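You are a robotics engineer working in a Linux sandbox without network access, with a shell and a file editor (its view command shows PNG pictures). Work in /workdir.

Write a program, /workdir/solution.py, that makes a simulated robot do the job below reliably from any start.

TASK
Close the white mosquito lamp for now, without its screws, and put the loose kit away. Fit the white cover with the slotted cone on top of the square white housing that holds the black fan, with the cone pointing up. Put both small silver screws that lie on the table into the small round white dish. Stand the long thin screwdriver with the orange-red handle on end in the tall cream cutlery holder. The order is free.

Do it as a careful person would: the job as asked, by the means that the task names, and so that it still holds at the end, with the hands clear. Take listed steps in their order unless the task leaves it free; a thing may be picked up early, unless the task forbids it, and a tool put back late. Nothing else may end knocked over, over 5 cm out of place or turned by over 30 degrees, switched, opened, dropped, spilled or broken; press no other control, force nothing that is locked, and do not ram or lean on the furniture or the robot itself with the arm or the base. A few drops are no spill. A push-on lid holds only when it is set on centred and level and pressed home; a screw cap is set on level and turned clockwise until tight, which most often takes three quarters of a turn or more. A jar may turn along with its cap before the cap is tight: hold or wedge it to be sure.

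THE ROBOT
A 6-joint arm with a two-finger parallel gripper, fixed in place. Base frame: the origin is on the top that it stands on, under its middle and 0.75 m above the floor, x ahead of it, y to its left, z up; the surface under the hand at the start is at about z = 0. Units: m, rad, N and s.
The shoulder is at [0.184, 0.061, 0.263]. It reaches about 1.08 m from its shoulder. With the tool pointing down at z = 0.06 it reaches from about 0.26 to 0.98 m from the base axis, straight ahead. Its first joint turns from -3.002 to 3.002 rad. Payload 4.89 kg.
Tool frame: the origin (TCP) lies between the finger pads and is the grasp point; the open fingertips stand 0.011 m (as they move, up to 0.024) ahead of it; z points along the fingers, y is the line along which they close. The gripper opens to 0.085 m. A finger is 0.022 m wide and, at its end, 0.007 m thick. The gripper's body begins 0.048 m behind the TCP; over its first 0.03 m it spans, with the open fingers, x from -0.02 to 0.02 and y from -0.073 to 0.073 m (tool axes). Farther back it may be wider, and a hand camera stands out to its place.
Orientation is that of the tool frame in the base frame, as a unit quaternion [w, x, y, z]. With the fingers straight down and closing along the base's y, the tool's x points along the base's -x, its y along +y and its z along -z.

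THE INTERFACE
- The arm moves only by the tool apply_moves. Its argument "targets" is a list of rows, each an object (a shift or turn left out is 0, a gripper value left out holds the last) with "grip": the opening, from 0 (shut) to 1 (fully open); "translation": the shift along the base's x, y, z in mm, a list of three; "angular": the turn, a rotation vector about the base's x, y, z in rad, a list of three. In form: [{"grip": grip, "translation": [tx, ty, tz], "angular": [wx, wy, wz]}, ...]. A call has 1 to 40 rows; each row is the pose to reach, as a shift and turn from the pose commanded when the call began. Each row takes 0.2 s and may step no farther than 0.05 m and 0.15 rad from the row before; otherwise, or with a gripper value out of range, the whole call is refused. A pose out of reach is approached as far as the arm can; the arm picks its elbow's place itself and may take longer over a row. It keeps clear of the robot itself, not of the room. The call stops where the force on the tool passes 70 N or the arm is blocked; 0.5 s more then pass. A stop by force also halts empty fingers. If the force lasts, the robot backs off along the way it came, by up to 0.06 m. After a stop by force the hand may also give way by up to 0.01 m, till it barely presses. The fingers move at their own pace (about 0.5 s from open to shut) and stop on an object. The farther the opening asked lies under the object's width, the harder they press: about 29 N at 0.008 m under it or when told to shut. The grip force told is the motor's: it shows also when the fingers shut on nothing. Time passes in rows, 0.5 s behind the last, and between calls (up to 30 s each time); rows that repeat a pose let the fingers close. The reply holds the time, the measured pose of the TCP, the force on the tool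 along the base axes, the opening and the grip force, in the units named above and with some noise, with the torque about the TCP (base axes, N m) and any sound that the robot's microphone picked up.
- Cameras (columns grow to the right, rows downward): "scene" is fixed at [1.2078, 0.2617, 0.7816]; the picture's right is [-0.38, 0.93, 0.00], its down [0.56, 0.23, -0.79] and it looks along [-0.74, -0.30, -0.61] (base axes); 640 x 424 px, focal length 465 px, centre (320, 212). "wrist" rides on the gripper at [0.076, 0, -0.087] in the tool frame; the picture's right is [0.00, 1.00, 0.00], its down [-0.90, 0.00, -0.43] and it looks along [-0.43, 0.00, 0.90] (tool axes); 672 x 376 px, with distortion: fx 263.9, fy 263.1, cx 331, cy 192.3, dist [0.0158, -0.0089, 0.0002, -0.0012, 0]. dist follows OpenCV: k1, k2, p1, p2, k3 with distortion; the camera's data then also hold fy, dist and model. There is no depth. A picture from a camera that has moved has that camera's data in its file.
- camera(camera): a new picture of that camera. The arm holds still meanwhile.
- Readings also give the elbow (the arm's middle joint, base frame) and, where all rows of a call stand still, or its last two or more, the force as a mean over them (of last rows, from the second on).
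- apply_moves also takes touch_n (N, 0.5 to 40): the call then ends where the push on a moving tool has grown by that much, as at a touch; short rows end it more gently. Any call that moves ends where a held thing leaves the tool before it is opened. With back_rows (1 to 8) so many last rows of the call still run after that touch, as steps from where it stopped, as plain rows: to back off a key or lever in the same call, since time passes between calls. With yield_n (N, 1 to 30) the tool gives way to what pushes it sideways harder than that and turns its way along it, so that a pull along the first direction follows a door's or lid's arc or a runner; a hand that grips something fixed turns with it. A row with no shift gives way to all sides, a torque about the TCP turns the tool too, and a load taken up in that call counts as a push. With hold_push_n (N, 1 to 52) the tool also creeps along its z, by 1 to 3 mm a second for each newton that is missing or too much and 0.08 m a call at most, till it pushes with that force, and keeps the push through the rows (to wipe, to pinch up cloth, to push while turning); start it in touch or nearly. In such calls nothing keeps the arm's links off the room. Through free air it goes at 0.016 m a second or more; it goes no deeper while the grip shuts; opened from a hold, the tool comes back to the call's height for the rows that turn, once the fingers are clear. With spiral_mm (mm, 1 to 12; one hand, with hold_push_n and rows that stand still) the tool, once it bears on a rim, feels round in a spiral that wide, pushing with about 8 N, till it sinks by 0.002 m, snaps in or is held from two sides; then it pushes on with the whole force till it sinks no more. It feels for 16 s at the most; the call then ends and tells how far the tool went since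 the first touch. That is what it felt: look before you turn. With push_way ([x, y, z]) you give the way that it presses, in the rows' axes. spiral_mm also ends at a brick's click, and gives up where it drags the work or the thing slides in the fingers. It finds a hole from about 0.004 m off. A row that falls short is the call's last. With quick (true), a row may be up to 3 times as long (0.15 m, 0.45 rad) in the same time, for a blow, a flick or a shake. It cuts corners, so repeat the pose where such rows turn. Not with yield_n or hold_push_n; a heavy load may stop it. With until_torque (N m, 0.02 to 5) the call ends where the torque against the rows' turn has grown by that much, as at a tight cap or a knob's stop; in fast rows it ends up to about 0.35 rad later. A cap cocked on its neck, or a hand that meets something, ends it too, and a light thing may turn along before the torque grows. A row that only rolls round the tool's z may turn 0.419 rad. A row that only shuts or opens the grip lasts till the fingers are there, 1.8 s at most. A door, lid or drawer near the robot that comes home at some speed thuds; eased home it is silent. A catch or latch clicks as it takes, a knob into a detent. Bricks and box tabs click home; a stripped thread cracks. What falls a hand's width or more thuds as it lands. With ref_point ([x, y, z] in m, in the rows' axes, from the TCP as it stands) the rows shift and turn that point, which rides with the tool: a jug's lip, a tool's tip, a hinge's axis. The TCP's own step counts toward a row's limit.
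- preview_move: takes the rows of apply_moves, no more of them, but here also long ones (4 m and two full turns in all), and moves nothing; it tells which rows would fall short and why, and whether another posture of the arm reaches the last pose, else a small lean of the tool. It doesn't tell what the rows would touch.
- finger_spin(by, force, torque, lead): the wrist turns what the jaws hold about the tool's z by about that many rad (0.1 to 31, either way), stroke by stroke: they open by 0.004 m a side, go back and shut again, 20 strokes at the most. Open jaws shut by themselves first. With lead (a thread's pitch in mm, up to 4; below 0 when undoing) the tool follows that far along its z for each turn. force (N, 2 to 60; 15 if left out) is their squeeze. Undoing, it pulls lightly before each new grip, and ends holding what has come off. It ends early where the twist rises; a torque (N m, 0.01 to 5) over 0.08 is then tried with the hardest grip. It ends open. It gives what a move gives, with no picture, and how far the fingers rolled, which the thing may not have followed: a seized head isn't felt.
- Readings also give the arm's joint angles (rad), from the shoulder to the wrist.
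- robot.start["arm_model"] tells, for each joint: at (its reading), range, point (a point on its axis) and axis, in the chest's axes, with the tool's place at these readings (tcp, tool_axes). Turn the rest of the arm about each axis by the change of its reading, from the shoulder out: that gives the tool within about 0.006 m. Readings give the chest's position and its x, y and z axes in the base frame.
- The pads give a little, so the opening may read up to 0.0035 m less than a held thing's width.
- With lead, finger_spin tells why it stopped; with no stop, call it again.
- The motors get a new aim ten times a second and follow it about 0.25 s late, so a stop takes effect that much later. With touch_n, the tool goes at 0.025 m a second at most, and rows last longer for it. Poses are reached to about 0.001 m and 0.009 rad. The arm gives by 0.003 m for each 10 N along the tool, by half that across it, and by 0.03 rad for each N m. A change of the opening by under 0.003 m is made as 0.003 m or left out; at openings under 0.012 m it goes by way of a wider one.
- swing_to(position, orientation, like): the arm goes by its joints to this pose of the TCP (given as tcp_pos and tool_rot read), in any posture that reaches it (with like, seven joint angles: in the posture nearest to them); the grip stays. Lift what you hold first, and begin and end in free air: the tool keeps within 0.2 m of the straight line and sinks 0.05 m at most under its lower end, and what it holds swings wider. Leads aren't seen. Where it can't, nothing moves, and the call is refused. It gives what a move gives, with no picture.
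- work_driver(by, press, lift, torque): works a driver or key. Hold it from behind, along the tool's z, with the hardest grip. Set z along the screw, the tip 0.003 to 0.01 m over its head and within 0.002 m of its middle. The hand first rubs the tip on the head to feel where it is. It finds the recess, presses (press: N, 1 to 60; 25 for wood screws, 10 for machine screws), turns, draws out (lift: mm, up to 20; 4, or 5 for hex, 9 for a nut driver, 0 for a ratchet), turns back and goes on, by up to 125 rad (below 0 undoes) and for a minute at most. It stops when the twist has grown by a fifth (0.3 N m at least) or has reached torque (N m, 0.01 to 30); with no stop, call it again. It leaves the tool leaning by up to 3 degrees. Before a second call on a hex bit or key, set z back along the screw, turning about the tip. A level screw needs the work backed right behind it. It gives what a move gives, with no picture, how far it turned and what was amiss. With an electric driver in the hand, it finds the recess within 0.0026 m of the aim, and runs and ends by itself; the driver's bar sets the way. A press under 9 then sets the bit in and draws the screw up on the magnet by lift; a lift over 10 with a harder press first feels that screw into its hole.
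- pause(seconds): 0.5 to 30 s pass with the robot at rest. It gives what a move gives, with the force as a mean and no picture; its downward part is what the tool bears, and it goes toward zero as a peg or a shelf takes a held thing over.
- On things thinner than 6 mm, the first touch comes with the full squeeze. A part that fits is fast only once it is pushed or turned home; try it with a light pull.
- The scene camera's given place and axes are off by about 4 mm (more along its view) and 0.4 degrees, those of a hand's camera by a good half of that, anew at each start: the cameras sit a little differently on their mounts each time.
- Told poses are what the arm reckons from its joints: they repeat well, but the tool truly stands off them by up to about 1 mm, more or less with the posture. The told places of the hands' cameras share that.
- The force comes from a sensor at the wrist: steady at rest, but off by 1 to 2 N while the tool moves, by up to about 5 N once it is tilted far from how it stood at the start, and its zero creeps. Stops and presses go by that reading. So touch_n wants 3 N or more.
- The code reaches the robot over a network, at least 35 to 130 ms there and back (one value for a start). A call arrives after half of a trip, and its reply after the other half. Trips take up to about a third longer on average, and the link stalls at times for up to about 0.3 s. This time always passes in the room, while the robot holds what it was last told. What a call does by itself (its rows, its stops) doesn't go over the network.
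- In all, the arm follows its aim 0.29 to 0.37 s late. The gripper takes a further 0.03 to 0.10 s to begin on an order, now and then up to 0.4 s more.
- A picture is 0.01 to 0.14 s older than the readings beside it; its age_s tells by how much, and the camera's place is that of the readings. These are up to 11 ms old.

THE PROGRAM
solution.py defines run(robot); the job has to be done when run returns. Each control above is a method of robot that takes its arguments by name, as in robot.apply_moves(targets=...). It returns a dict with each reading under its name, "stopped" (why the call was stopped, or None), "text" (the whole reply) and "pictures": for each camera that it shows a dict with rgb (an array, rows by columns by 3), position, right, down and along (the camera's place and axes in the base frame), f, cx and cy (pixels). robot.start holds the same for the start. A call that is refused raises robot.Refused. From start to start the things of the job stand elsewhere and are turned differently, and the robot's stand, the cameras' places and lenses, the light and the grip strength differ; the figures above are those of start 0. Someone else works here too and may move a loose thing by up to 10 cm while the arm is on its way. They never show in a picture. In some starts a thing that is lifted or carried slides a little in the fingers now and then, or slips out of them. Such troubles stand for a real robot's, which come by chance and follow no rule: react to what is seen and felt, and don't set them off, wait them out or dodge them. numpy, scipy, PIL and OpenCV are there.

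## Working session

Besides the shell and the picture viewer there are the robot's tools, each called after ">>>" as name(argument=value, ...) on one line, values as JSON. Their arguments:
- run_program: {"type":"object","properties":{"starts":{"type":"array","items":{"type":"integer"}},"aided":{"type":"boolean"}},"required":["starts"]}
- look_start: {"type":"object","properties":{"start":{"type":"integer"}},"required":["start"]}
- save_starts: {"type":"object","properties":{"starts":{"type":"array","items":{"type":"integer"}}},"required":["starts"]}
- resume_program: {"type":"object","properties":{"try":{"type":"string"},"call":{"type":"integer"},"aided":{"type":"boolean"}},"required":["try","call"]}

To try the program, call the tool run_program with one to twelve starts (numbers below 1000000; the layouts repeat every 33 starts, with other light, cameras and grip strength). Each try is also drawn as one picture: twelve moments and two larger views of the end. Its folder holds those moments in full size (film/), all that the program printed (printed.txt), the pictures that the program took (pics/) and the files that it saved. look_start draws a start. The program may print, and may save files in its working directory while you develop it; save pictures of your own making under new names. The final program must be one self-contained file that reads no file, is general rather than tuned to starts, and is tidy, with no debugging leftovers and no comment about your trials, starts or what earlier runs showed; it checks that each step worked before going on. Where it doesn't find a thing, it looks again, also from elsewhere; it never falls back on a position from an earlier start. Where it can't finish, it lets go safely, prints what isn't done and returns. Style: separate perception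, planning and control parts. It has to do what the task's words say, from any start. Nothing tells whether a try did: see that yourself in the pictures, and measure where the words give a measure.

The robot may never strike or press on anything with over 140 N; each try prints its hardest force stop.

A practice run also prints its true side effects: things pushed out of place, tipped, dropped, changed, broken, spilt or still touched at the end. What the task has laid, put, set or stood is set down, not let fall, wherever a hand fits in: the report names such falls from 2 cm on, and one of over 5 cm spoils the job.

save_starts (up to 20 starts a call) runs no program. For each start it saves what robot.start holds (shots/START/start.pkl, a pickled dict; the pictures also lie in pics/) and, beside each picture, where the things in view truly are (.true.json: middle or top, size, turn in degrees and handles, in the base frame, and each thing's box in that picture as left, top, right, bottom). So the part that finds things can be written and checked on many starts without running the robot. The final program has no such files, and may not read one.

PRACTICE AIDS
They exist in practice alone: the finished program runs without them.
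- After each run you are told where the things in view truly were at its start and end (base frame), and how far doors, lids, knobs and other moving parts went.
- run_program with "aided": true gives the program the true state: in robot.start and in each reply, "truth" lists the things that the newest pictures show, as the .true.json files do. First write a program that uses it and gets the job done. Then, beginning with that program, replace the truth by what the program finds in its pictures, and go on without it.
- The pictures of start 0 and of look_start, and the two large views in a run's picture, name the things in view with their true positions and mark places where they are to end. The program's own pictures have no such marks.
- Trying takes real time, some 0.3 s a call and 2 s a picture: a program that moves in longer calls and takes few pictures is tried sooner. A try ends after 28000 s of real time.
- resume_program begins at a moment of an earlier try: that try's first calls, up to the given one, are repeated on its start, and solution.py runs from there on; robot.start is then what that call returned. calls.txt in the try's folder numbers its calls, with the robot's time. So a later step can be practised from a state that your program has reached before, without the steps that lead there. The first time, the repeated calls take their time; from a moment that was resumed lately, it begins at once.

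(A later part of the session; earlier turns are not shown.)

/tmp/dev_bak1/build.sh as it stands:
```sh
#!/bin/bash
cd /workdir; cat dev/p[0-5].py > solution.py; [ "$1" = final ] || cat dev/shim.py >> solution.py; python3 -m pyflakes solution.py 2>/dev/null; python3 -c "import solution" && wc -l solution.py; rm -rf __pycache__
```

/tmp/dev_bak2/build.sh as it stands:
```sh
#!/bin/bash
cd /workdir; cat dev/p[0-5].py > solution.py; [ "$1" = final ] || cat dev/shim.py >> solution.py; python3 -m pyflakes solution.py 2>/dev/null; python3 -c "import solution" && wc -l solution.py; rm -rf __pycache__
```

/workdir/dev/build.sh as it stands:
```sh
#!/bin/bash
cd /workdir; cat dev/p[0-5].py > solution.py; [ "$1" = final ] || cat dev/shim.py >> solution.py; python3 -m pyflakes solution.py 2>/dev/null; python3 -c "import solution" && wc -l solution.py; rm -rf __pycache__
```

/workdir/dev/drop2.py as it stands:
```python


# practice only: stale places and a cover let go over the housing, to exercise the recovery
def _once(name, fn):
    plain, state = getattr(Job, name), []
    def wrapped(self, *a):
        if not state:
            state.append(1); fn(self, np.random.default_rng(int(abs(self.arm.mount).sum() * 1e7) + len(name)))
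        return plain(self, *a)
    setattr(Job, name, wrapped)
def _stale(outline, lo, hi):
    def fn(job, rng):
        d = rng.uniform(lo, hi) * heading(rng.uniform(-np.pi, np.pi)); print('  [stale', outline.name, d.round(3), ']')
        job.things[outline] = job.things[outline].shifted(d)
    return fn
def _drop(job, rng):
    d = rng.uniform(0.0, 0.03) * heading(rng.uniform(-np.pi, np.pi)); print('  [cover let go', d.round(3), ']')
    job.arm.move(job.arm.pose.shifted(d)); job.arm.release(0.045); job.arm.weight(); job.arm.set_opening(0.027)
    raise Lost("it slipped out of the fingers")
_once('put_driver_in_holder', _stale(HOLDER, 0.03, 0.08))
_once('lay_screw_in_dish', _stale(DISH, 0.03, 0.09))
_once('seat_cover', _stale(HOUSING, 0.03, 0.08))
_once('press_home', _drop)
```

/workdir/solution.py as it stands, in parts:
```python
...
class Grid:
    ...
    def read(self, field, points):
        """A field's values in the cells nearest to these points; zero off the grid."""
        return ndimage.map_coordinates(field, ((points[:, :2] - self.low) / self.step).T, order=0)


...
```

```bash
cd /workdir; dev/build.sh final; awk 'length>120 {print FILENAME": "FNR": "length}' dev/p[0-5].py; python3 -m pyflakes --version; python3 - <<'E'
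import re,collections,ast
s=open('/workdir/solution.py').read(); t=ast.parse(s)
names=set()
for n in ast.walk(t):
    if isinstance(n,(ast.FunctionDef,ast.ClassDef)): names.add(n.name)
for n in t.body:
    if isinstance(n,ast.Assign): names|={x.id for x in n.targets if isinstance(x,ast.Name)}
    if isinstance(n,(ast.Import,ast.ImportFrom)): names|={(a.asname or a.name) for a in n.names}
print([n for n in names if len(re.findall(r'\b'+n+r'\b',s))<2])
E
sed -n '/^class Job/,$p' solution.py
```

```text
1487 solution.py
dev/p4.py: 76: 122
['CAMERA_LEAN']
class Job:
    def __init__(self, robot):
        self.arm = Arm(robot)
        self.shoulder = np.array(robot.start["chest position"]) + robot.start["arm_model"]["point"][0]
        self.room, self.surveys = None, 0
        self.things, self.driver = {}, None
        self.screw_places, self.screw_grasps, self.screws_laid = [], [], 0
        self.load, self.taken_from = NO_LOAD, None

    # Getting about

    def go(self, goals, opening=None):
        """Travel to the best of these poses. The fingers narrow before the trip, or widen after it."""
        if opening is not None and opening < self.arm.width - 0.003:
            self.arm.set_opening(opening)
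        self.arm.follow(plan_route(self.room, self.arm.pose, goals, self.arm.width, self.load)[1:])
        if opening is not None and opening > self.arm.width + 0.003:
            self.arm.set_opening(opening)

    def take(self, opening, least, most, load):
        """Grip what lies between the fingers and lift it a little."""
        self.arm.grasp(opening, least, most)
        self.load, self.taken_from = load, self.arm.pose
        self.arm.move(self.arm.pose.shifted(HOVER * UP))

    def let_go(self, opening, retreat):
        self.load = NO_LOAD
        self.arm.release(opening)
        self.arm.move(self.arm.pose.shifted(retreat))

    def recover(self):
        """Put back whatever is held and bring the hand clear."""
        try:
            if self.arm.is_holding:
                self.go([self.taken_from.shifted(HOVER * UP)])
        except Trouble as trouble:
            print(f"  on the way back: {trouble}")
        try:
            if self.arm.is_holding:
                self.arm.feel(self.arm.pose.at_height(self.taken_from.position[2] - 0.005), 3.0, 0.02)
                self.let_go(self.arm.width + 0.012, HOVER * UP)
            elif self.arm.pose.position[2] < 0.1:
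                self.arm.move(self.arm.pose.shifted(HOVER * UP))
        except Trouble as trouble:
            print(f"  while clearing the hand: {trouble}")
        if not self.arm.is_holding:
            self.load = NO_LOAD

    # Finding things

    def survey(self):
        """Look over the whole table from above, and note all that is found."""
        poses, views = survey_poses(self.shoulder, self.surveys), []
        if self.room is not None:
            self.go(poses[:1], MAX_OPENING)
        for pose in poses:
            self.arm.move(pose)
            views.append(self.arm.look())
        self.surveys += 1

        def area(step):
            return Grid(self.shoulder + [0.15, -0.75, 0], self.shoulder + [0.85, 0.75, 0], step)

        self.room = Room(self.shoulder, area(0.005), views, self.things)
        missing = [outline for outline in OUTLINES if not self.find(outline, views, area(0.002))]
        if self.things and not self.arm.mount.any():
            self.room.update(views)
            self.calibrate(views, next(iter(self.things)))
            for outline in missing:
                self.find(outline, views, area(0.002))
        self.driver = find_driver(views, area(0.002))
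        self.room.update(views, self.driver)
        for screw in reversed(self.loose_screws(views, area(0.001))):
            self.screw_places = [screw.position] + self.places_without(screw)

    def calibrate(self, views, outline):
        """Correct the camera's mount by the survey and by close views of one thing from several sides."""
        close = [self.look_at(self.things[outline].position, 0.17, yaw) for yaw in (-1.6, 0.3, 2.2)]
        self.things.update(calibrate_mount(views + close, self.things))
        if outline is HOUSING:
            self.things[HOUSING] = align_with_holes(close, self.things[HOUSING], HOUSING)

    def find(self, outline, views, grid):
        """Seek a thing in these views and note its pose. Gives whether it was found."""
        poses = find_outlines(views, outline, grid)
        if outline is COVER and HOUSING in self.things:
            poses = chain(poses, find_outlines(views, replace(COVER, height=COVER_SEATED + 0.002),
                                               Grid.around(self.things[HOUSING].position, 0.08, 0.002), PERCHED))
        for pose in poses:
            if self.room.could_hold(outline, pose):
                self.things[outline] = align_with_holes(views, pose, outline) if outline in (COVER, HOUSING) else pose
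                return True
        return False

    def loose_screws(self, views, grid):
        return [screw for screw in find_screws(views, grid) if self.room.is_open_table(screw.position)]

    def places_without(self, screw):
        """The places that are still to be searched for screws, but for this screw's."""
        return [place for place in self.screw_places if np.linalg.norm(screw.position - place) > 0.01]

    def look_at(self, point, height, yaw):
        opening = self.arm.width if self.arm.is_holding else COVER_OPENING
        balls = np.vstack([hand_balls(opening), self.load])
        self.go([plan_viewpoint(self.room, point, height, yaw, balls)], opening)
        return self.arm.look()

    def close_views(self, point, height, yaw=0.0):
        """Views of a place, each from another side and from higher up than the last."""
        for change, stretch in ((0, 1), (1.5, 1.25), (-1.5, 1.6)):
            yield self.look_at(point, height * stretch, wrap(yaw + change))

    def last_seen(self, outline):
        if outline not in self.things:
            raise Lost(f"the {outline.name} was not found")
        return self.things[outline]

    def views_of(self, outline, height, yaw=0.0):
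        """Close views in which a thing was found near the place where it was last seen."""
        place, found = self.last_seen(outline).position, False
        for view in self.close_views(place, height, yaw):
            if self.find(outline, [view], Grid.around(place, 0.16, 0.002)):
                found = True
                yield view
        if not found:
            raise Lost(f"the {outline.name} was not found")

    def locate(self, outline, height, yaw=0.0):
        self.room.update([next(self.views_of(outline, height, yaw))])
        return self.things[outline]

    # The screwdriver

    def stand_driver(self):
        self.last_seen(HOLDER)
        end = self.lying_driver()
        if end is not None:
            self.put_driver_in_holder(self.pick_driver(end))
        if not any(handle_shows_in(view, self.things[HOLDER]) for view in self.views_of(HOLDER, 0.19)):
            raise Lost("the screwdriver is not in the holder")

    def lying_driver(self):
        if self.driver is not None:
            middle = self.driver.to_base([-DRIVER_LENGTH / 2, 0, 0]) * [1, 1, 0]
            for view in self.close_views(middle, 0.24):
                end = find_driver([view], Grid.around(middle, 0.22, 0.002))
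                if end is not None:
                    self.driver = end
                    return end
        return None

    def pick_driver(self, end):
        """Grip and lift the screwdriver. Gives the pose of its handle's end in the hand."""
        def check_place():
            seen = track_driver(self.arm.look(), end)
            if seen is None or (np.abs(end.to_local(seen.position)[:2]) > [0.007, 0.004]).any():
                raise Trouble("the screwdriver has moved")

        grasp = plan_driver_grasp(self.room, end)
        self.go([grasp.shifted(HOVER * UP)], DRIVER_OPENING)
        check_place()
        self.arm.touch_down(grasp, 0.003, must_touch=False)
        self.arm.move(self.arm.pose.shifted(0.001 * UP))
        check_place()
        held = self.arm.pose.relate(replace(end.at_height(DRIVER_AXIS_HEIGHT), pitch=-DRIVER_DROOP))
        self.take(0.0, 0.012, 0.022, driver_balls(held))
        return held

    def put_driver_in_holder(self, held):
        for _ in range(3):
            holder = self.things[HOLDER]
            stand = plan_driver_stand(self.room, holder, held)
            self.go([stand.shifted((HOLDER.top + 0.015 - HOLDER_FLOOR) * UP)])
            self.arm.touch_down(stand.shifted((HOLDER.height + 0.012 - HOLDER_FLOOR) * UP), 0.002, must_touch=False)
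            if is_in_place(self.arm.look(), HOLDER, holder, tolerance=0.008, in_view=0.2):
                self.arm.touch_down(stand, 0.014)
                self.let_go(DRIVER_OPENING, 0.05 * stand.axes[:, 2] + 0.02 * UP)
                self.driver = None
                return
            self.arm.move(self.arm.pose.shifted(0.04 * UP))
            self.locate(HOLDER, 0.24)
        raise Lost("the holder was not seen under the screwdriver")

    # The screws

    def put_screws_away(self):
        for _ in range(SCREW_COUNT + 2):
            in_dish = self.look_in_dish()
            if min(len(in_dish), self.screws_laid) >= SCREW_COUNT:
                return
            screw, view = self.lying_screw()
            if screw is None and len(in_dish) >= SCREW_COUNT:
                return
            if screw is None:
                break
            self.carry_screw(screw, view, in_dish)
        raise Lost("a screw is missing from the dish")

    def look_in_dish(self):
        """The places of the screws in the dish. It looks again if it sees fewer than were laid there."""
        in_dish = []
        for view in self.views_of(DISH, 0.13, self.arm.pose.yaw):
            in_dish = max(in_dish, screws_in_dish(view, self.things[DISH]), key=len)
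            if len(in_dish) >= min(self.screws_laid, SCREW_COUNT):
                break
        return in_dish

    def lying_screw(self):
        """A screw that a close view shows where another view has shown it too, unlike a glint; and that view."""
        for _ in range(ATTEMPTS):
            if not self.screw_places:
                break
            place = self.screw_places[0]
            for view in self.close_views(place, 0.17):
                screws = self.loose_screws([view], Grid.around(place, 0.13, 0.0006))
                for screw in sorted(screws, key=lambda screw: np.linalg.norm(screw.position - place)):
                    if len(self.places_without(screw)) < len(self.screw_places):
                        return screw, view
                    self.screw_places.append(screw.position)
            self.screw_places.pop(0)
        return None, None

    def carry_screw(self, screw, view, in_dish):
        grasp = plan_screw_grasp(self.room, screw, bare_table_test(view), self.screw_grasps)
        self.screw_grasps.append(grasp)
        self.go([grasp.shifted(HOVER * UP)], SCREW_OPENING)
        self.arm.touch_down(grasp, 0.002)
        try:
            self.take(0.0, 0.0015, 0.008, np.array([[0, 0, 0.003 - fingertip_reach(0), 0.003]]))
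            self.lay_screw_in_dish(in_dish)
        except Lost:
            if not self.arm.is_holding:
                self.screw_places = [self.arm.pose.at_height(0).position] + self.places_without(screw)
            raise
        self.screw_places = self.places_without(screw)
        self.screws_laid += 1

    def lay_screw_in_dish(self, in_dish):
        for _ in range(3):
            dish = self.things[DISH]
            self.go([spot.shifted(0.04 * UP) for spot in screw_spots(dish, in_dish)])
            if is_in_place(self.arm.look(), DISH, dish, tolerance=0.005):
                self.arm.touch_down(self.arm.pose.shifted(-0.038 * UP), 0.006)
                self.arm.move(self.arm.pose.shifted(0.0008 * UP))
                self.let_go(0.013, 0.04 * UP)
                return
            in_dish = self.look_in_dish()
        raise Lost("the dish was not seen under the screw")

    # The cover

    def close_lamp(self):
        if self.last_seen(COVER).position[2] < HOUSING.height / 2:
            self.tuck_lead()
        housing, cover = self.last_seen(HOUSING), self.locate(COVER, 0.2)
        grasp, seat_yaw = plan_cover_grasp(self.room, cover, housing)
        self.reach_for_cover(cover, grasp)
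        empty, held = self.arm.weight(), self.arm.pose.relate(cover)
        self.take(0.026, 0.028, 0.036, cover_balls(held))
        if cover.position[2] > HOUSING.height / 2 and self.cover_is_fast(empty + COVER_WEIGHT):
            self.things[HOUSING] = Pose(cover.at_height(HOUSING.height).position, cover.yaw)
            self.arm.feel(self.taken_from.shifted(-0.005 * UP), 6.0, 0.015)
        else:
            self.seat_cover(held, seat_yaw)
        self.let_go(COVER_OPENING, HOVER * UP)
        offset = self.things[HOUSING].relate(self.locate(COVER, 0.17, self.arm.pose.yaw)).position
        if self.arm.catch_sound == "pop" or np.linalg.norm(offset[:2]) > 0.005 or abs(offset[2]) > COVER.height:
            raise Trouble("the cover may not have stayed on the housing")

    def tuck_lead(self):
        """Push the fan's lead in from the rim with a fingertip, so that the cover won't pinch it."""
        for _ in range(3):
            view, housing = next(self.views_of(HOUSING, 0.17)), self.things[HOUSING]
            lead = stray_lead(view, housing)
            if lead is None:
                return
            start, end = plan_tuck(self.room, housing, lead)
            self.go([start.shifted(HOVER * UP)], 0.0)
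            if is_in_place(self.arm.look(), HOUSING, housing):
                self.arm.touch_down(start.shifted(0.002 * UP), 0.002, must_touch=False)
                self.arm.feel(end, 3.0, 0.0)
                self.arm.move(self.arm.pose.shifted(HOVER * UP))

    def reach_for_cover(self, cover, grasp):
        """Bring the open fingers round the cover's knob."""
        def check_place():
            if not is_in_place(self.arm.look(), COVER, cover, support=0.5):
                raise Trouble("the cover has moved")

        self.go([grasp.shifted(HOVER * UP)], COVER_OPENING)
        check_place()
        self.arm.touch_down(grasp.shifted(0.002 * UP), 0.002, must_touch=False)
        check_place()

    def look_at_held_cover(self, held):
        """A view with the cover left out, and the cover's present pose in the hand."""
        view = self.arm.look()
        held = track_held_cover(view, held, self.arm.width)
        if held is None:
            raise Lost("the cover is not seen in the hand")
        view.blank(view.tool.compose(held).to_base(COVER.points(24)[0]))
        return view, held

    def seat_cover(self, held, yaw):
        """Bring the held cover over the housing and press it home."""
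        del self.things[COVER]
        for _ in range(4):
            self.go(poses_beside(seat_pose(self.things[HOUSING], held, yaw)))
            view, held = self.look_at_held_cover(held)
            if not self.find(HOUSING, [view], Grid.around(self.things[HOUSING].position, 0.12, 0.002)):
                raise Lost("the housing is not seen beside the cover")
            self.go([seat_pose(self.things[HOUSING], held, yaw).shifted(HOVER * UP)])
            _, held = self.look_at_held_cover(held)
            seat = seat_pose(self.things[HOUSING], held, yaw)
            if self.press_home(seat):
                self.things[COVER] = seat.compose(held)
                return
            self.arm.move(self.arm.pose.shifted(HOVER * UP))
        raise Lost("the cover does not snap on")

    def press_home(self, seat):
        """Press the held cover on and try it with a light pull. Gives whether it holds."""
        self.arm.move(seat.shifted(0.018 * UP))
        hanging = self.arm.weight()
        self.arm.feel(seat.shifted(-0.01 * UP), 12.0, 0.02)
        if self.arm.catch_sound != "snap":
            self.arm.feel_for_fit()
        self.arm.move(self.arm.pose.shifted(0.005 * UP))
        if not self.cover_is_fast(hanging):
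            return False
        self.arm.feel(self.arm.pose.shifted(-0.01 * UP), 6.0, 0.02)
        return True

    def cover_is_fast(self, weight_alone):
        """Whether the housing hangs on the lifted cover. Unless a snap was heard, that must weigh clearly."""
        return self.arm.weight() - weight_alone > (0.9 if self.arm.catch_sound == "snap" else 1.5)

    # The whole

    def attempt(self, step):
        """Try a step until it checks out, surveying anew when something is lost. Gives the last trouble, or None."""
        last = None
        for _ in range(ATTEMPTS):
            try:
                if self.room is None or isinstance(last, Lost):
                    self.survey()
                step()
                return None
            except Trouble as trouble:
                last = trouble
                print(f"  {trouble}")
                self.recover()
        return last

    def withdraw(self):
        try:
            self.arm.move(self.arm.pose.at_height(max(self.arm.pose.position[2], CLUTTER_CEILING + 0.05)))
        except Trouble as trouble:
            print(f"The hand could not withdraw: {trouble}")


def run(robot):
    job = Job(robot)
    for name, step in (("stand the screwdriver in the cutlery holder", job.stand_driver),
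                       ("put both screws into the dish", job.put_screws_away),
                       ("fit the cover on the housing", job.close_lamp)):
        trouble = job.attempt(step)
        print(f"Done: {name}" if trouble is None else f"NOT done: {name} ({trouble})")
    job.withdraw()
python3.13: No module named pyflakes
```

```bash
cd /workdir && ls && ls dev && cat dev/build.sh && wc -l dev/p*.py solution.py && cat dev/p0.py
```

```text
dev
pics
runs
shots
solution.py
start0
base.py
build.sh
check.py
dishset.py
drop.py
drop2.py
e1.py
e2.py
e3.py
e4.py
e5.py
e6.py
ed.py
exp.sh
exp_head.py
geo.py
inhand.py
lib.py
m1.png
m2.png
mont.py
mounts.pkl
mp.py
p0.py
p1.py
p2.py
p3.py
p4.py
p5.py
replay.py
seatsum.py
shim.py
show.py
sq.py
summ.py
t1.py
t10.py
t11.py
t12.py
t13.py
t14.py
t2.py
t3.py
t4.py
t5.py
t6.py
t7.py
t8.py
t9.py
tags.py
z1.py
z2.py
z3.py
#!/bin/bash
cd /workdir; cat dev/p[0-5].py > solution.py; [ "$1" = final ] || cat dev/shim.py >> solution.py; python3 -m pyflakes solution.py 2>/dev/null; python3 -c "import solution" && wc -l solution.py; rm -rf __pycache__
   202 dev/p0.py
   102 dev/p1.py
   172 dev/p2.py
   220 dev/p3.py
   295 dev/p4.py
   496 dev/p5.py
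  1487 solution.py
  2974 total
"""Close the mosquito lamp, put its two screws into the dish, stand the screwdriver in the holder.

Units are metres, radians and newtons, in the robot's base frame, whose z = 0 is the table top.
The parts are: the known shapes, perception, planning, control, and the job that ties them up.
"""
from dataclasses import dataclass, replace
from itertools import chain, product

import cv2
import numpy as np
from scipy import ndimage
from scipy.optimize import least_squares
from scipy.spatial.transform import Rotation

UP = np.array([0.0, 0.0, 1.0])
TOOL_DOWN = np.diag([-1.0, 1.0, -1.0])


class Trouble(Exception):
    """A step did not work out."""


class Lost(Trouble):
    """A thing is not where it was thought to be."""


def heading(angle):
    """The level unit vector at this angle from the base's x."""
    return np.array([np.cos(angle), np.sin(angle), 0.0])


def wrap(angle, period=2 * np.pi):
    return (angle + period / 2) % period - period / 2


def turn(yaw, pitch=0.0, roll=0.0):
    return Rotation.from_euler("ZYX", [yaw, pitch, roll]).as_matrix()


@dataclass(frozen=True)
class Pose:
    """A place and a turn. For the tool, zero angles mean fingers down, camera toward the robot."""
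    position: np.ndarray
    yaw: float = 0.0
    pitch: float = 0.0
    roll: float = 0.0

    @classmethod
    def from_axes(cls, position, axes):
        return cls(np.array(position, float), *Rotation.from_matrix(axes).as_euler("ZYX"))

    @classmethod
    def from_vector(cls, vector):
        return cls(np.array(vector[:3], float), *vector[3:])

    @classmethod
    def of_tool(cls, reply):
        w, x, y, z = reply["tool_rot"]
        return cls.from_axes(reply["tcp_pos"], Rotation.from_quat([x, y, z, w]).as_matrix() @ TOOL_DOWN)

    @property
    def axes(self):
        return turn(self.yaw, self.pitch, self.roll)

    @property
    def vector(self):
        return np.r_[self.position, self.yaw, self.pitch, self.roll]

    def to_base(self, points):
        return np.asarray(points) @ self.axes.T + self.position

    def to_local(self, points):
        return (np.asarray(points) - self.position) @ self.axes

    def compose(self, local):
        """The pose in the base frame of one that is given in this pose's axes."""
        return Pose.from_axes(self.to_base(local.position), self.axes @ local.axes)

    def relate(self, other):
        """Another pose in this pose's axes."""
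        return Pose.from_axes(self.to_local(other.position), self.axes.T @ other.axes)

    def shifted(self, shift):
        return replace(self, position=self.position + shift)

    def at_height(self, z):
        return self.shifted((z - self.position[2]) * UP)


# ----------------------------------------------------------------------------------------------
# Shapes of the hand and of the things
# ----------------------------------------------------------------------------------------------
# Points of the hand are given in the axes of its Pose: x away from the camera, y along the
# closing line, z back from the fingertips.

MAX_OPENING = 0.085
PAD_HALF_WIDTH = 0.011
CAMERA_PLACE = np.array([-0.076, 0.0, 0.087])
CAMERA_LEAN = 0.445
WRIST_BACK = 0.242
WRIST_AHEAD = 0.1
WRIST_ASIDE = 0.133


def fingertip_reach(opening):
    """How far the fingertips stand ahead of the TCP."""
    return float(np.interp(opening, [0.017, 0.032, 0.051, 0.085], [0.0241, 0.0234, 0.0207, 0.0108]))


def finger_corners(opening, side):
    """Corners of two hulls that together hold one finger: its pad and its links."""
    inner, tip = opening / 2, -fingertip_reach(opening)
    pad = [(inner, tip), (inner + 0.008, tip), (inner + 0.014, tip + 0.036), (inner, tip + 0.045)]
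    links = [(inner, tip + 0.036), (inner + 0.024, tip + 0.038), (0.066 + inner / 5, 0.062), (0.004, 0.062)]
    return [np.array([(x, side * y, z) for y, z in part for x in (-half, half)])
            for part, half in ((pad, PAD_HALF_WIDTH), (links, 0.018))]


def hand_balls(opening):
    """Balls (x, y, z, radius) that together fill the hand, its camera and the wrist."""
    inner, tip = opening / 2, -fingertip_reach(opening)
    balls = [(0, 0, z, 0.042) for z in np.arange(0.12, 0.25, 0.03)]
    balls += [(-0.08, 0, 0.096, 0.023), (-0.05, 0, 0.118, 0.012), (0.043, 0, 0.092, 0.021), (0.043, 0, 0.112, 0.021)]
    for side in (-1, 1):
        balls += [(x, side * (inner + 0.005), tip + z, 0.006) for x in (-0.006, 0.006) for z in (0.006, 0.018, 0.03)]
        balls += [(0, side * y, z, 0.012) for y, z in np.linspace((inner + 0.012, tip + 0.044),
                                                                  (0.051 + inner / 4, 0.066), 4)]
        balls += [(0, side * 0.02, 0.075, 0.027), (0, side * (0.035 + inner / 1.6), 0.082, 0.012)]
    return np.array(balls)


@dataclass(frozen=True)
class Outline:
    """The level, rounded rectangle by which a thing is recognised: a plate's edge or a wall's rim."""
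    name: str
    half: tuple
    corner: float
    height: float
    top: float
    is_rim: bool
    dark_middle: bool = False
    squeeze: float = 0.0
    squeeze_yaw: float = 0.0

    @property
    def warp(self):
        """The map that narrows the outline as the fingers squeeze it."""
        return np.eye(3) - self.squeeze * np.outer(heading(self.squeeze_yaw), heading(self.squeeze_yaw))

    @property
    def core(self):
        return np.array([self.half[0] - self.corner, self.half[1] - self.corner, 0.0])

    @property
    def blur(self):
        """How much wider the thing may seem on a map that is made from its silhouettes."""
        return 0.02 + self.top / 12

    @property
    def is_oblong(self):
        return self.half[0] != self.half[1]

    @property
    def yaws(self):
        """The turns in which the outline looks different."""
        if not self.core.any():
            return np.zeros(1)
        return np.radians(np.arange(0, 180 if self.is_oblong else 90, 5))

    def points(self, count):
        """Points along the outline and their outward normals, in the thing's own axes."""
        points = np.array([heading((i + 0.5) * 2 * np.pi / count) for i in range(count)]) * max(self.half) * 1.1
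        nearest = np.clip(points, -self.core, self.core)
        normals = points - nearest
        normals /= np.linalg.norm(normals, axis=1, keepdims=True)
        return (nearest + self.corner * normals) @ self.warp, normals

    def distance(self, local):
        """Level distance of points from the outline; below zero inside."""
        beyond = np.abs((local @ np.linalg.inv(self.warp))[..., :2]) - self.core[:2]
        return (np.linalg.norm(np.maximum(beyond, 0), axis=-1)
                + np.minimum(beyond.max(axis=-1), 0) - self.corner)


COVER = Outline("cover", (0.0485, 0.0485), 0.0176, 0.0084, top=0.055, is_rim=False)
HOUSING = Outline("housing", (0.0475, 0.0475), 0.0163, 0.0799, top=0.082, is_rim=True, dark_middle=True)
HOLDER = Outline("holder", (0.0453, 0.0423), 0.0153, 0.1791, top=0.207, is_rim=True)
DISH = Outline("dish", (0.0505, 0.0505), 0.0505, 0.0218, top=0.023, is_rim=False)
OUTLINES = (HOUSING, HOLDER, DISH, COVER)

COVER_LIP = 0.006
COVER_SEATED = HOUSING.height - COVER_LIP + COVER.height
HOLE_OFFSET = 0.0397
KNOB_WIDTH = 0.0329
HOLDER_FLOOR = 0.022
DISH_FLOOR = 0.004
SCREW_COUNT = 2
SCREW_LENGTH = 0.024
DRIVER_LENGTH = 0.185
DRIVER_HANDLE = 0.052
DRIVER_AXIS_HEIGHT = 0.009
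DRIVER_DROOP = 0.035
```

```bash
cd /workdir && cat dev/p5.py | head -420
```

```text
# ----------------------------------------------------------------------------------------------
# Control
# ----------------------------------------------------------------------------------------------

class Arm:
    """Moves, grips and pictures, each checked against the readings."""

    def __init__(self, robot):
        self.robot, self.reply = robot, robot.start
        self.mount = np.zeros(6)
        self.least_width = None
        self.catch_sound = None

    @property
    def pose(self):
        return Pose.of_tool(self.reply)

    @property
    def width(self):
        return self.reply["width"]

    @property
    def is_holding(self):
        return self.least_width is not None

    def note(self, reply):
        self.reply = reply
        heard = reply.get("heard") or ""
        if "snap" in heard or "pop" in heard:
            self.catch_sound = max(("snap", "pop"), key=heard.rfind)
        if self.is_holding and (self.width < self.least_width or "left the tool" in (reply["stopped"] or "")):
            self.least_width = None
            raise Lost("it slipped out of the fingers")

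    def call(self, rows, **options):
        """Run rows. Gives whether they were stopped."""
        try:
            reply = self.robot.apply_moves(targets=rows, **options)
        except self.robot.Refused as refusal:
            raise Trouble(f"a move was refused: {refusal}") from refusal
        self.note(reply)
        return bool(reply["stopped"])

    def trace(self, vectors, **options):
        """Pass through pose vectors. Gives whether the move was stopped."""
        for first in range(0, len(vectors), 25):
            here, poses = self.pose, map(Pose.from_vector, vectors[first:first + 25])
            rows = [{"translation": ((pose.position - here.position) * 1000).tolist(),
                     "angular": Rotation.from_matrix(pose.axes @ here.axes.T).as_rotvec().tolist()} for pose in poses]
            if self.call(rows, **options):
                return True
        return False

    def follow(self, waypoints):
        """Move through free air, more gently with a load, easing into each corner."""
        corners = [self.pose.vector]
        for waypoint in waypoints:
            if np.abs(waypoint - corners[-1]).max() > 1e-6:
                corners.append(waypoint)
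        legs = interpolate(corners, *((0.02, 0.08) if self.is_holding else (0.035, 0.11)))
        stopped = bool(legs) and self.trace(np.vstack([np.vstack([leg, leg[-1]]) for leg in legs]))
        if not stopped and 0.0015 < np.linalg.norm(self.pose.position - waypoints[-1][:3]) < 0.02:
            stopped = self.trace([waypoints[-1]] * 2)  # After a press, the aim lay beyond the hand.
        error = self.pose.relate(Pose.from_vector(waypoints[-1])).vector
        if stopped or np.linalg.norm(error[:3]) > 0.005 or np.linalg.norm(error[3:]) > 0.04:
            raise Trouble("the arm did not get where it was sent")

    def move(self, pose):
        self.follow([pose.vector])

    def feel(self, goal, force, slow_over):
        """Move straight until something is touched, slowly over the last part. Gives whether it was."""
        start = self.pose.vector
        length = np.linalg.norm(goal.position - start[:3])
        brake = start + (goal.vector - start) * max(1 - slow_over / max(length, 1e-6), 0)
        vectors = np.vstack(interpolate([start, brake], 0.005, 0.02) + interpolate([brake, goal.vector], 0.0012, 0.02))
        return self.trace(vectors, touch_n=force)

    def touch_down(self, goal, tolerance, must_touch=True):
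        """Go down onto a surface that is met at this pose; come back if it is met elsewhere."""
        start = self.pose
        touched = self.feel(goal.shifted(-tolerance * UP), 3.0, 2 * tolerance + 0.003)
        if self.pose.position[2] > goal.position[2] + tolerance or (must_touch and not touched):
            self.move(start)
            raise Trouble("something is in the way" if touched else "no surface was felt")

    def feel_for_fit(self):
        """Press down while circling a little, until what is held sinks in."""
        self.call([{}] * 10, hold_push_n=14.0, spiral_mm=2.5)

    def set_opening(self, opening):
        self.call([{"grip": opening / MAX_OPENING}] * 3)

    def grasp(self, opening, least, most):
        """Shut the fingers and make sure that they hold something of the right width."""
        before = self.width
        self.set_opening(opening)
        if not least < self.width < most:
            self.set_opening(before)
            raise Trouble("the fingers did not close on it")
        self.least_width = least

    def release(self, opening):
        self.least_width = None
        self.set_opening(opening)

    def weight(self):
        """The downward pull on the hand at rest."""
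        self.note(self.robot.pause(seconds=1.5))
        return -self.reply["mean force"][2]

    def look(self):
        self.note(self.robot.pause(seconds=0.5))
        return View(self.reply, self.robot.camera(camera="wrist")["pictures"]["wrist"], self.mount)


# ----------------------------------------------------------------------------------------------
# The job
# ----------------------------------------------------------------------------------------------

ATTEMPTS = 7
HOVER = 0.03
COVER_WEIGHT = 0.45


class Job:
    def __init__(self, robot):
        self.arm = Arm(robot)
        self.shoulder = np.array(robot.start["chest position"]) + robot.start["arm_model"]["point"][0]
        self.room, self.surveys = None, 0
        self.things, self.driver = {}, None
        self.screw_places, self.screw_grasps, self.screws_laid = [], [], 0
        self.load, self.taken_from = NO_LOAD, None

    # Getting about

    def go(self, goals, opening=None):
        """Travel to the best of these poses. The fingers narrow before the trip, or widen after it."""
        if opening is not None and opening < self.arm.width - 0.003:
            self.arm.set_opening(opening)
        self.arm.follow(plan_route(self.room, self.arm.pose, goals, self.arm.width, self.load)[1:])
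        if opening is not None and opening > self.arm.width + 0.003:
            self.arm.set_opening(opening)

    def take(self, opening, least, most, load):
        """Grip what lies between the fingers and lift it a little."""
        self.arm.grasp(opening, least, most)
        self.load, self.taken_from = load, self.arm.pose
        self.arm.move(self.arm.pose.shifted(HOVER * UP))

    def let_go(self, opening, retreat):
        self.load = NO_LOAD
        self.arm.release(opening)
        self.arm.move(self.arm.pose.shifted(retreat))

    def recover(self):
        """Put back whatever is held and bring the hand clear."""
        try:
            if self.arm.is_holding:
                self.go([self.taken_from.shifted(HOVER * UP)])
        except Trouble as trouble:
            print(f"  on the way back: {trouble}")
        try:
            if self.arm.is_holding:
                self.arm.feel(self.arm.pose.at_height(self.taken_from.position[2] - 0.005), 3.0, 0.02)
                self.let_go(self.arm.width + 0.012, HOVER * UP)
            elif self.arm.pose.position[2] < 0.1:
                self.arm.move(self.arm.pose.shifted(HOVER * UP))
        except Trouble as trouble:
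            print(f"  while clearing the hand: {trouble}")
        if not self.arm.is_holding:
            self.load = NO_LOAD

    # Finding things

    def survey(self):
        """Look over the whole table from above, and note all that is found."""
        poses, views = survey_poses(self.shoulder, self.surveys), []
        if self.room is not None:
            self.go(poses[:1], MAX_OPENING)
        for pose in poses:
            self.arm.move(pose)
            views.append(self.arm.look())
        self.surveys += 1

        def area(step):
            return Grid(self.shoulder + [0.15, -0.75, 0], self.shoulder + [0.85, 0.75, 0], step)

        self.room = Room(self.shoulder, area(0.005), views, self.things)
        missing = [outline for outline in OUTLINES if not self.find(outline, views, area(0.002))]
        if self.things and not self.arm.mount.any():
            self.room.update(views)
            self.calibrate(views, next(iter(self.things)))
            for outline in missing:
                self.find(outline, views, area(0.002))
        self.driver = find_driver(views, area(0.002))
        self.room.update(views, self.driver)
        for screw in reversed(self.loose_screws(views, area(0.001))):
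            self.screw_places = [screw.position] + self.places_without(screw)

    def calibrate(self, views, outline):
        """Correct the camera's mount by the survey and by close views of one thing from several sides."""
        close = [self.look_at(self.things[outline].position, 0.17, yaw) for yaw in (-1.6, 0.3, 2.2)]
        self.things.update(calibrate_mount(views + close, self.things))
        if outline is HOUSING:
            self.things[HOUSING] = align_with_holes(close, self.things[HOUSING], HOUSING)

    def find(self, outline, views, grid):
        """Seek a thing in these views and note its pose. Gives whether it was found."""
        poses = find_outlines(views, outline, grid)
        if outline is COVER and HOUSING in self.things:
            poses = chain(poses, find_outlines(views, replace(COVER, height=COVER_SEATED + 0.002),
                                               Grid.around(self.things[HOUSING].position, 0.08, 0.002), PERCHED))
        for pose in poses:
            if self.room.could_hold(outline, pose):
                self.things[outline] = align_with_holes(views, pose, outline) if outline in (COVER, HOUSING) else pose
                return True
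        return False

    def loose_screws(self, views, grid):
        return [screw for screw in find_screws(views, grid) if self.room.is_open_table(screw.position)]

    def places_without(self, screw):
        """The places that are still to be searched for screws, but for this screw's."""
        return [place for place in self.screw_places if np.linalg.norm(screw.position - place) > 0.01]

    def look_at(self, point, height, yaw):
        opening = self.arm.width if self.arm.is_holding else COVER_OPENING
        balls = np.vstack([hand_balls(opening), self.load])
        self.go([plan_viewpoint(self.room, point, height, yaw, balls)], opening)
        return self.arm.look()

    def close_views(self, point, height, yaw=0.0):
        """Views of a place, each from another side and from higher up than the last."""
        for change, stretch in ((0, 1), (1.5, 1.25), (-1.5, 1.6)):
            yield self.look_at(point, height * stretch, wrap(yaw + change))

    def last_seen(self, outline):
        if outline not in self.things:
            raise Lost(f"the {outline.name} was not found")
        return self.things[outline]

    def views_of(self, outline, height, yaw=0.0):
        """Close views in which a thing was found near the place where it was last seen."""
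        place, found = self.last_seen(outline).position, False
        for view in self.close_views(place, height, yaw):
            if self.find(outline, [view], Grid.around(place, 0.16, 0.002)):
                found = True
                yield view
        if not found:
            raise Lost(f"the {outline.name} was not found")

    def locate(self, outline, height, yaw=0.0):
        self.room.update([next(self.views_of(outline, height, yaw))])
        return self.things[outline]

    # The screwdriver

    def stand_driver(self):
        self.last_seen(HOLDER)
        end = self.lying_driver()
        if end is not None:
            self.put_driver_in_holder(self.pick_driver(end))
        if not any(handle_shows_in(view, self.things[HOLDER]) for view in self.views_of(HOLDER, 0.19)):
            raise Lost("the screwdriver is not in the holder")

    def lying_driver(self):
        if self.driver is not None:
            middle = self.driver.to_base([-DRIVER_LENGTH / 2, 0, 0]) * [1, 1, 0]
            for view in self.close_views(middle, 0.24):
                end = find_driver([view], Grid.around(middle, 0.22, 0.002))
                if end is not None:
                    self.driver = end
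                    return end
        return None

    def pick_driver(self, end):
        """Grip and lift the screwdriver. Gives the pose of its handle's end in the hand."""
        def check_place():
            seen = track_driver(self.arm.look(), end)
            if seen is None or (np.abs(end.to_local(seen.position)[:2]) > [0.007, 0.004]).any():
                raise Trouble("the screwdriver has moved")

        grasp = plan_driver_grasp(self.room, end)
        self.go([grasp.shifted(HOVER * UP)], DRIVER_OPENING)
        check_place()
        self.arm.touch_down(grasp, 0.003, must_touch=False)
        self.arm.move(self.arm.pose.shifted(0.001 * UP))
        check_place()
        held = self.arm.pose.relate(replace(end.at_height(DRIVER_AXIS_HEIGHT), pitch=-DRIVER_DROOP))
        self.take(0.0, 0.012, 0.022, driver_balls(held))
        return held

    def put_driver_in_holder(self, held):
        for _ in range(3):
            holder = self.things[HOLDER]
            stand = plan_driver_stand(self.room, holder, held)
            self.go([stand.shifted((HOLDER.top + 0.015 - HOLDER_FLOOR) * UP)])
            self.arm.touch_down(stand.shifted((HOLDER.height + 0.012 - HOLDER_FLOOR) * UP), 0.002, must_touch=False)
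            if is_in_place(self.arm.look(), HOLDER, holder, tolerance=0.008, in_view=0.2):
                self.arm.touch_down(stand, 0.014)
                self.let_go(DRIVER_OPENING, 0.05 * stand.axes[:, 2] + 0.02 * UP)
                self.driver = None
                return
            self.arm.move(self.arm.pose.shifted(0.04 * UP))
            self.locate(HOLDER, 0.24)
        raise Lost("the holder was not seen under the screwdriver")

    # The screws

    def put_screws_away(self):
        for _ in range(SCREW_COUNT + 2):
            in_dish = self.look_in_dish()
            if min(len(in_dish), self.screws_laid) >= SCREW_COUNT:
                return
            screw, view = self.lying_screw()
            if screw is None and len(in_dish) >= SCREW_COUNT:
                return
            if screw is None:
                break
            self.carry_screw(screw, view, in_dish)
        raise Lost("a screw is missing from the dish")

    def look_in_dish(self):
        """The places of the screws in the dish. It looks again if it sees fewer than were laid there."""
        in_dish = []
        for view in self.views_of(DISH, 0.13, self.arm.pose.yaw):
            in_dish = max(in_dish, screws_in_dish(view, self.things[DISH]), key=len)
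            if len(in_dish) >= min(self.screws_laid, SCREW_COUNT):
                break
        return in_dish

    def lying_screw(self):
        """A screw that a close view shows where another view has shown it too, unlike a glint; and that view."""
        for _ in range(ATTEMPTS):
            if not self.screw_places:
                break
            place = self.screw_places[0]
            for view in self.close_views(place, 0.17):
                screws = self.loose_screws([view], Grid.around(place, 0.13, 0.0006))
                for screw in sorted(screws, key=lambda screw: np.linalg.norm(screw.position - place)):
                    if len(self.places_without(screw)) < len(self.screw_places):
                        return screw, view
                    self.screw_places.append(screw.position)
            self.screw_places.pop(0)
        return None, None

    def carry_screw(self, screw, view, in_dish):
        grasp = plan_screw_grasp(self.room, screw, bare_table_test(view), self.screw_grasps)
        self.screw_grasps.append(grasp)
        self.go([grasp.shifted(HOVER * UP)], SCREW_OPENING)
        self.arm.touch_down(grasp, 0.002)
        try:
            self.take(0.0, 0.0015, 0.008, np.array([[0, 0, 0.003 - fingertip_reach(0), 0.003]]))
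            self.lay_screw_in_dish(in_dish)
        except Lost:
            if not self.arm.is_holding:
                self.screw_places = [self.arm.pose.at_height(0).position] + self.places_without(screw)
            raise
        self.screw_places = self.places_without(screw)
        self.screws_laid += 1

    def lay_screw_in_dish(self, in_dish):
        for _ in range(3):
            dish = self.things[DISH]
            self.go([spot.shifted(0.04 * UP) for spot in screw_spots(dish, in_dish)])
            if is_in_place(self.arm.look(), DISH, dish, tolerance=0.005):
                self.arm.touch_down(self.arm.pose.shifted(-0.038 * UP), 0.006)
                self.arm.move(self.arm.pose.shifted(0.0008 * UP))
                self.let_go(0.013, 0.04 * UP)
                return
            in_dish = self.look_in_dish()
        raise Lost("the dish was not seen under the screw")

    # The cover

    def close_lamp(self):
        if self.last_seen(COVER).position[2] < HOUSING.height / 2:
            self.tuck_lead()
        housing, cover = self.last_seen(HOUSING), self.locate(COVER, 0.2)
        grasp, seat_yaw = plan_cover_grasp(self.room, cover, housing)
        self.reach_for_cover(cover, grasp)
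        empty, held = self.arm.weight(), self.arm.pose.relate(cover)
        self.take(0.026, 0.028, 0.036, cover_balls(held))
        if cover.position[2] > HOUSING.height / 2 and self.cover_is_fast(empty + COVER_WEIGHT):
            self.things[HOUSING] = Pose(cover.at_height(HOUSING.height).position, cover.yaw)
            self.arm.feel(self.taken_from.shifted(-0.005 * UP), 6.0, 0.015)
        else:
            self.seat_cover(held, seat_yaw)
        self.let_go(COVER_OPENING, HOVER * UP)
        offset = self.things[HOUSING].relate(self.locate(COVER, 0.17, self.arm.pose.yaw)).position
        if self.arm.catch_sound == "pop" or np.linalg.norm(offset[:2]) > 0.005 or abs(offset[2]) > COVER.height:
            raise Trouble("the cover may not have stayed on the housing")

    def tuck_lead(self):
        """Push the fan's lead in from the rim with a fingertip, so that the cover won't pinch it."""
        for _ in range(3):
            view, housing = next(self.views_of(HOUSING, 0.17)), self.things[HOUSING]
            lead = stray_lead(view, housing)
            if lead is None:
                return
            start, end = plan_tuck(self.room, housing, lead)
            self.go([start.shifted(HOVER * UP)], 0.0)
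            if is_in_place(self.arm.look(), HOUSING, housing):
                self.arm.touch_down(start.shifted(0.002 * UP), 0.002, must_touch=False)
                self.arm.feel(end, 3.0, 0.0)
                self.arm.move(self.arm.pose.shifted(HOVER * UP))

    def reach_for_cover(self, cover, grasp):
        """Bring the open fingers round the cover's knob."""
        def check_place():
            if not is_in_place(self.arm.look(), COVER, cover, support=0.5):
                raise Trouble("the cover has moved")

        self.go([grasp.shifted(HOVER * UP)], COVER_OPENING)
        check_place()
        self.arm.touch_down(grasp.shifted(0.002 * UP), 0.002, must_touch=False)
        check_place()
```

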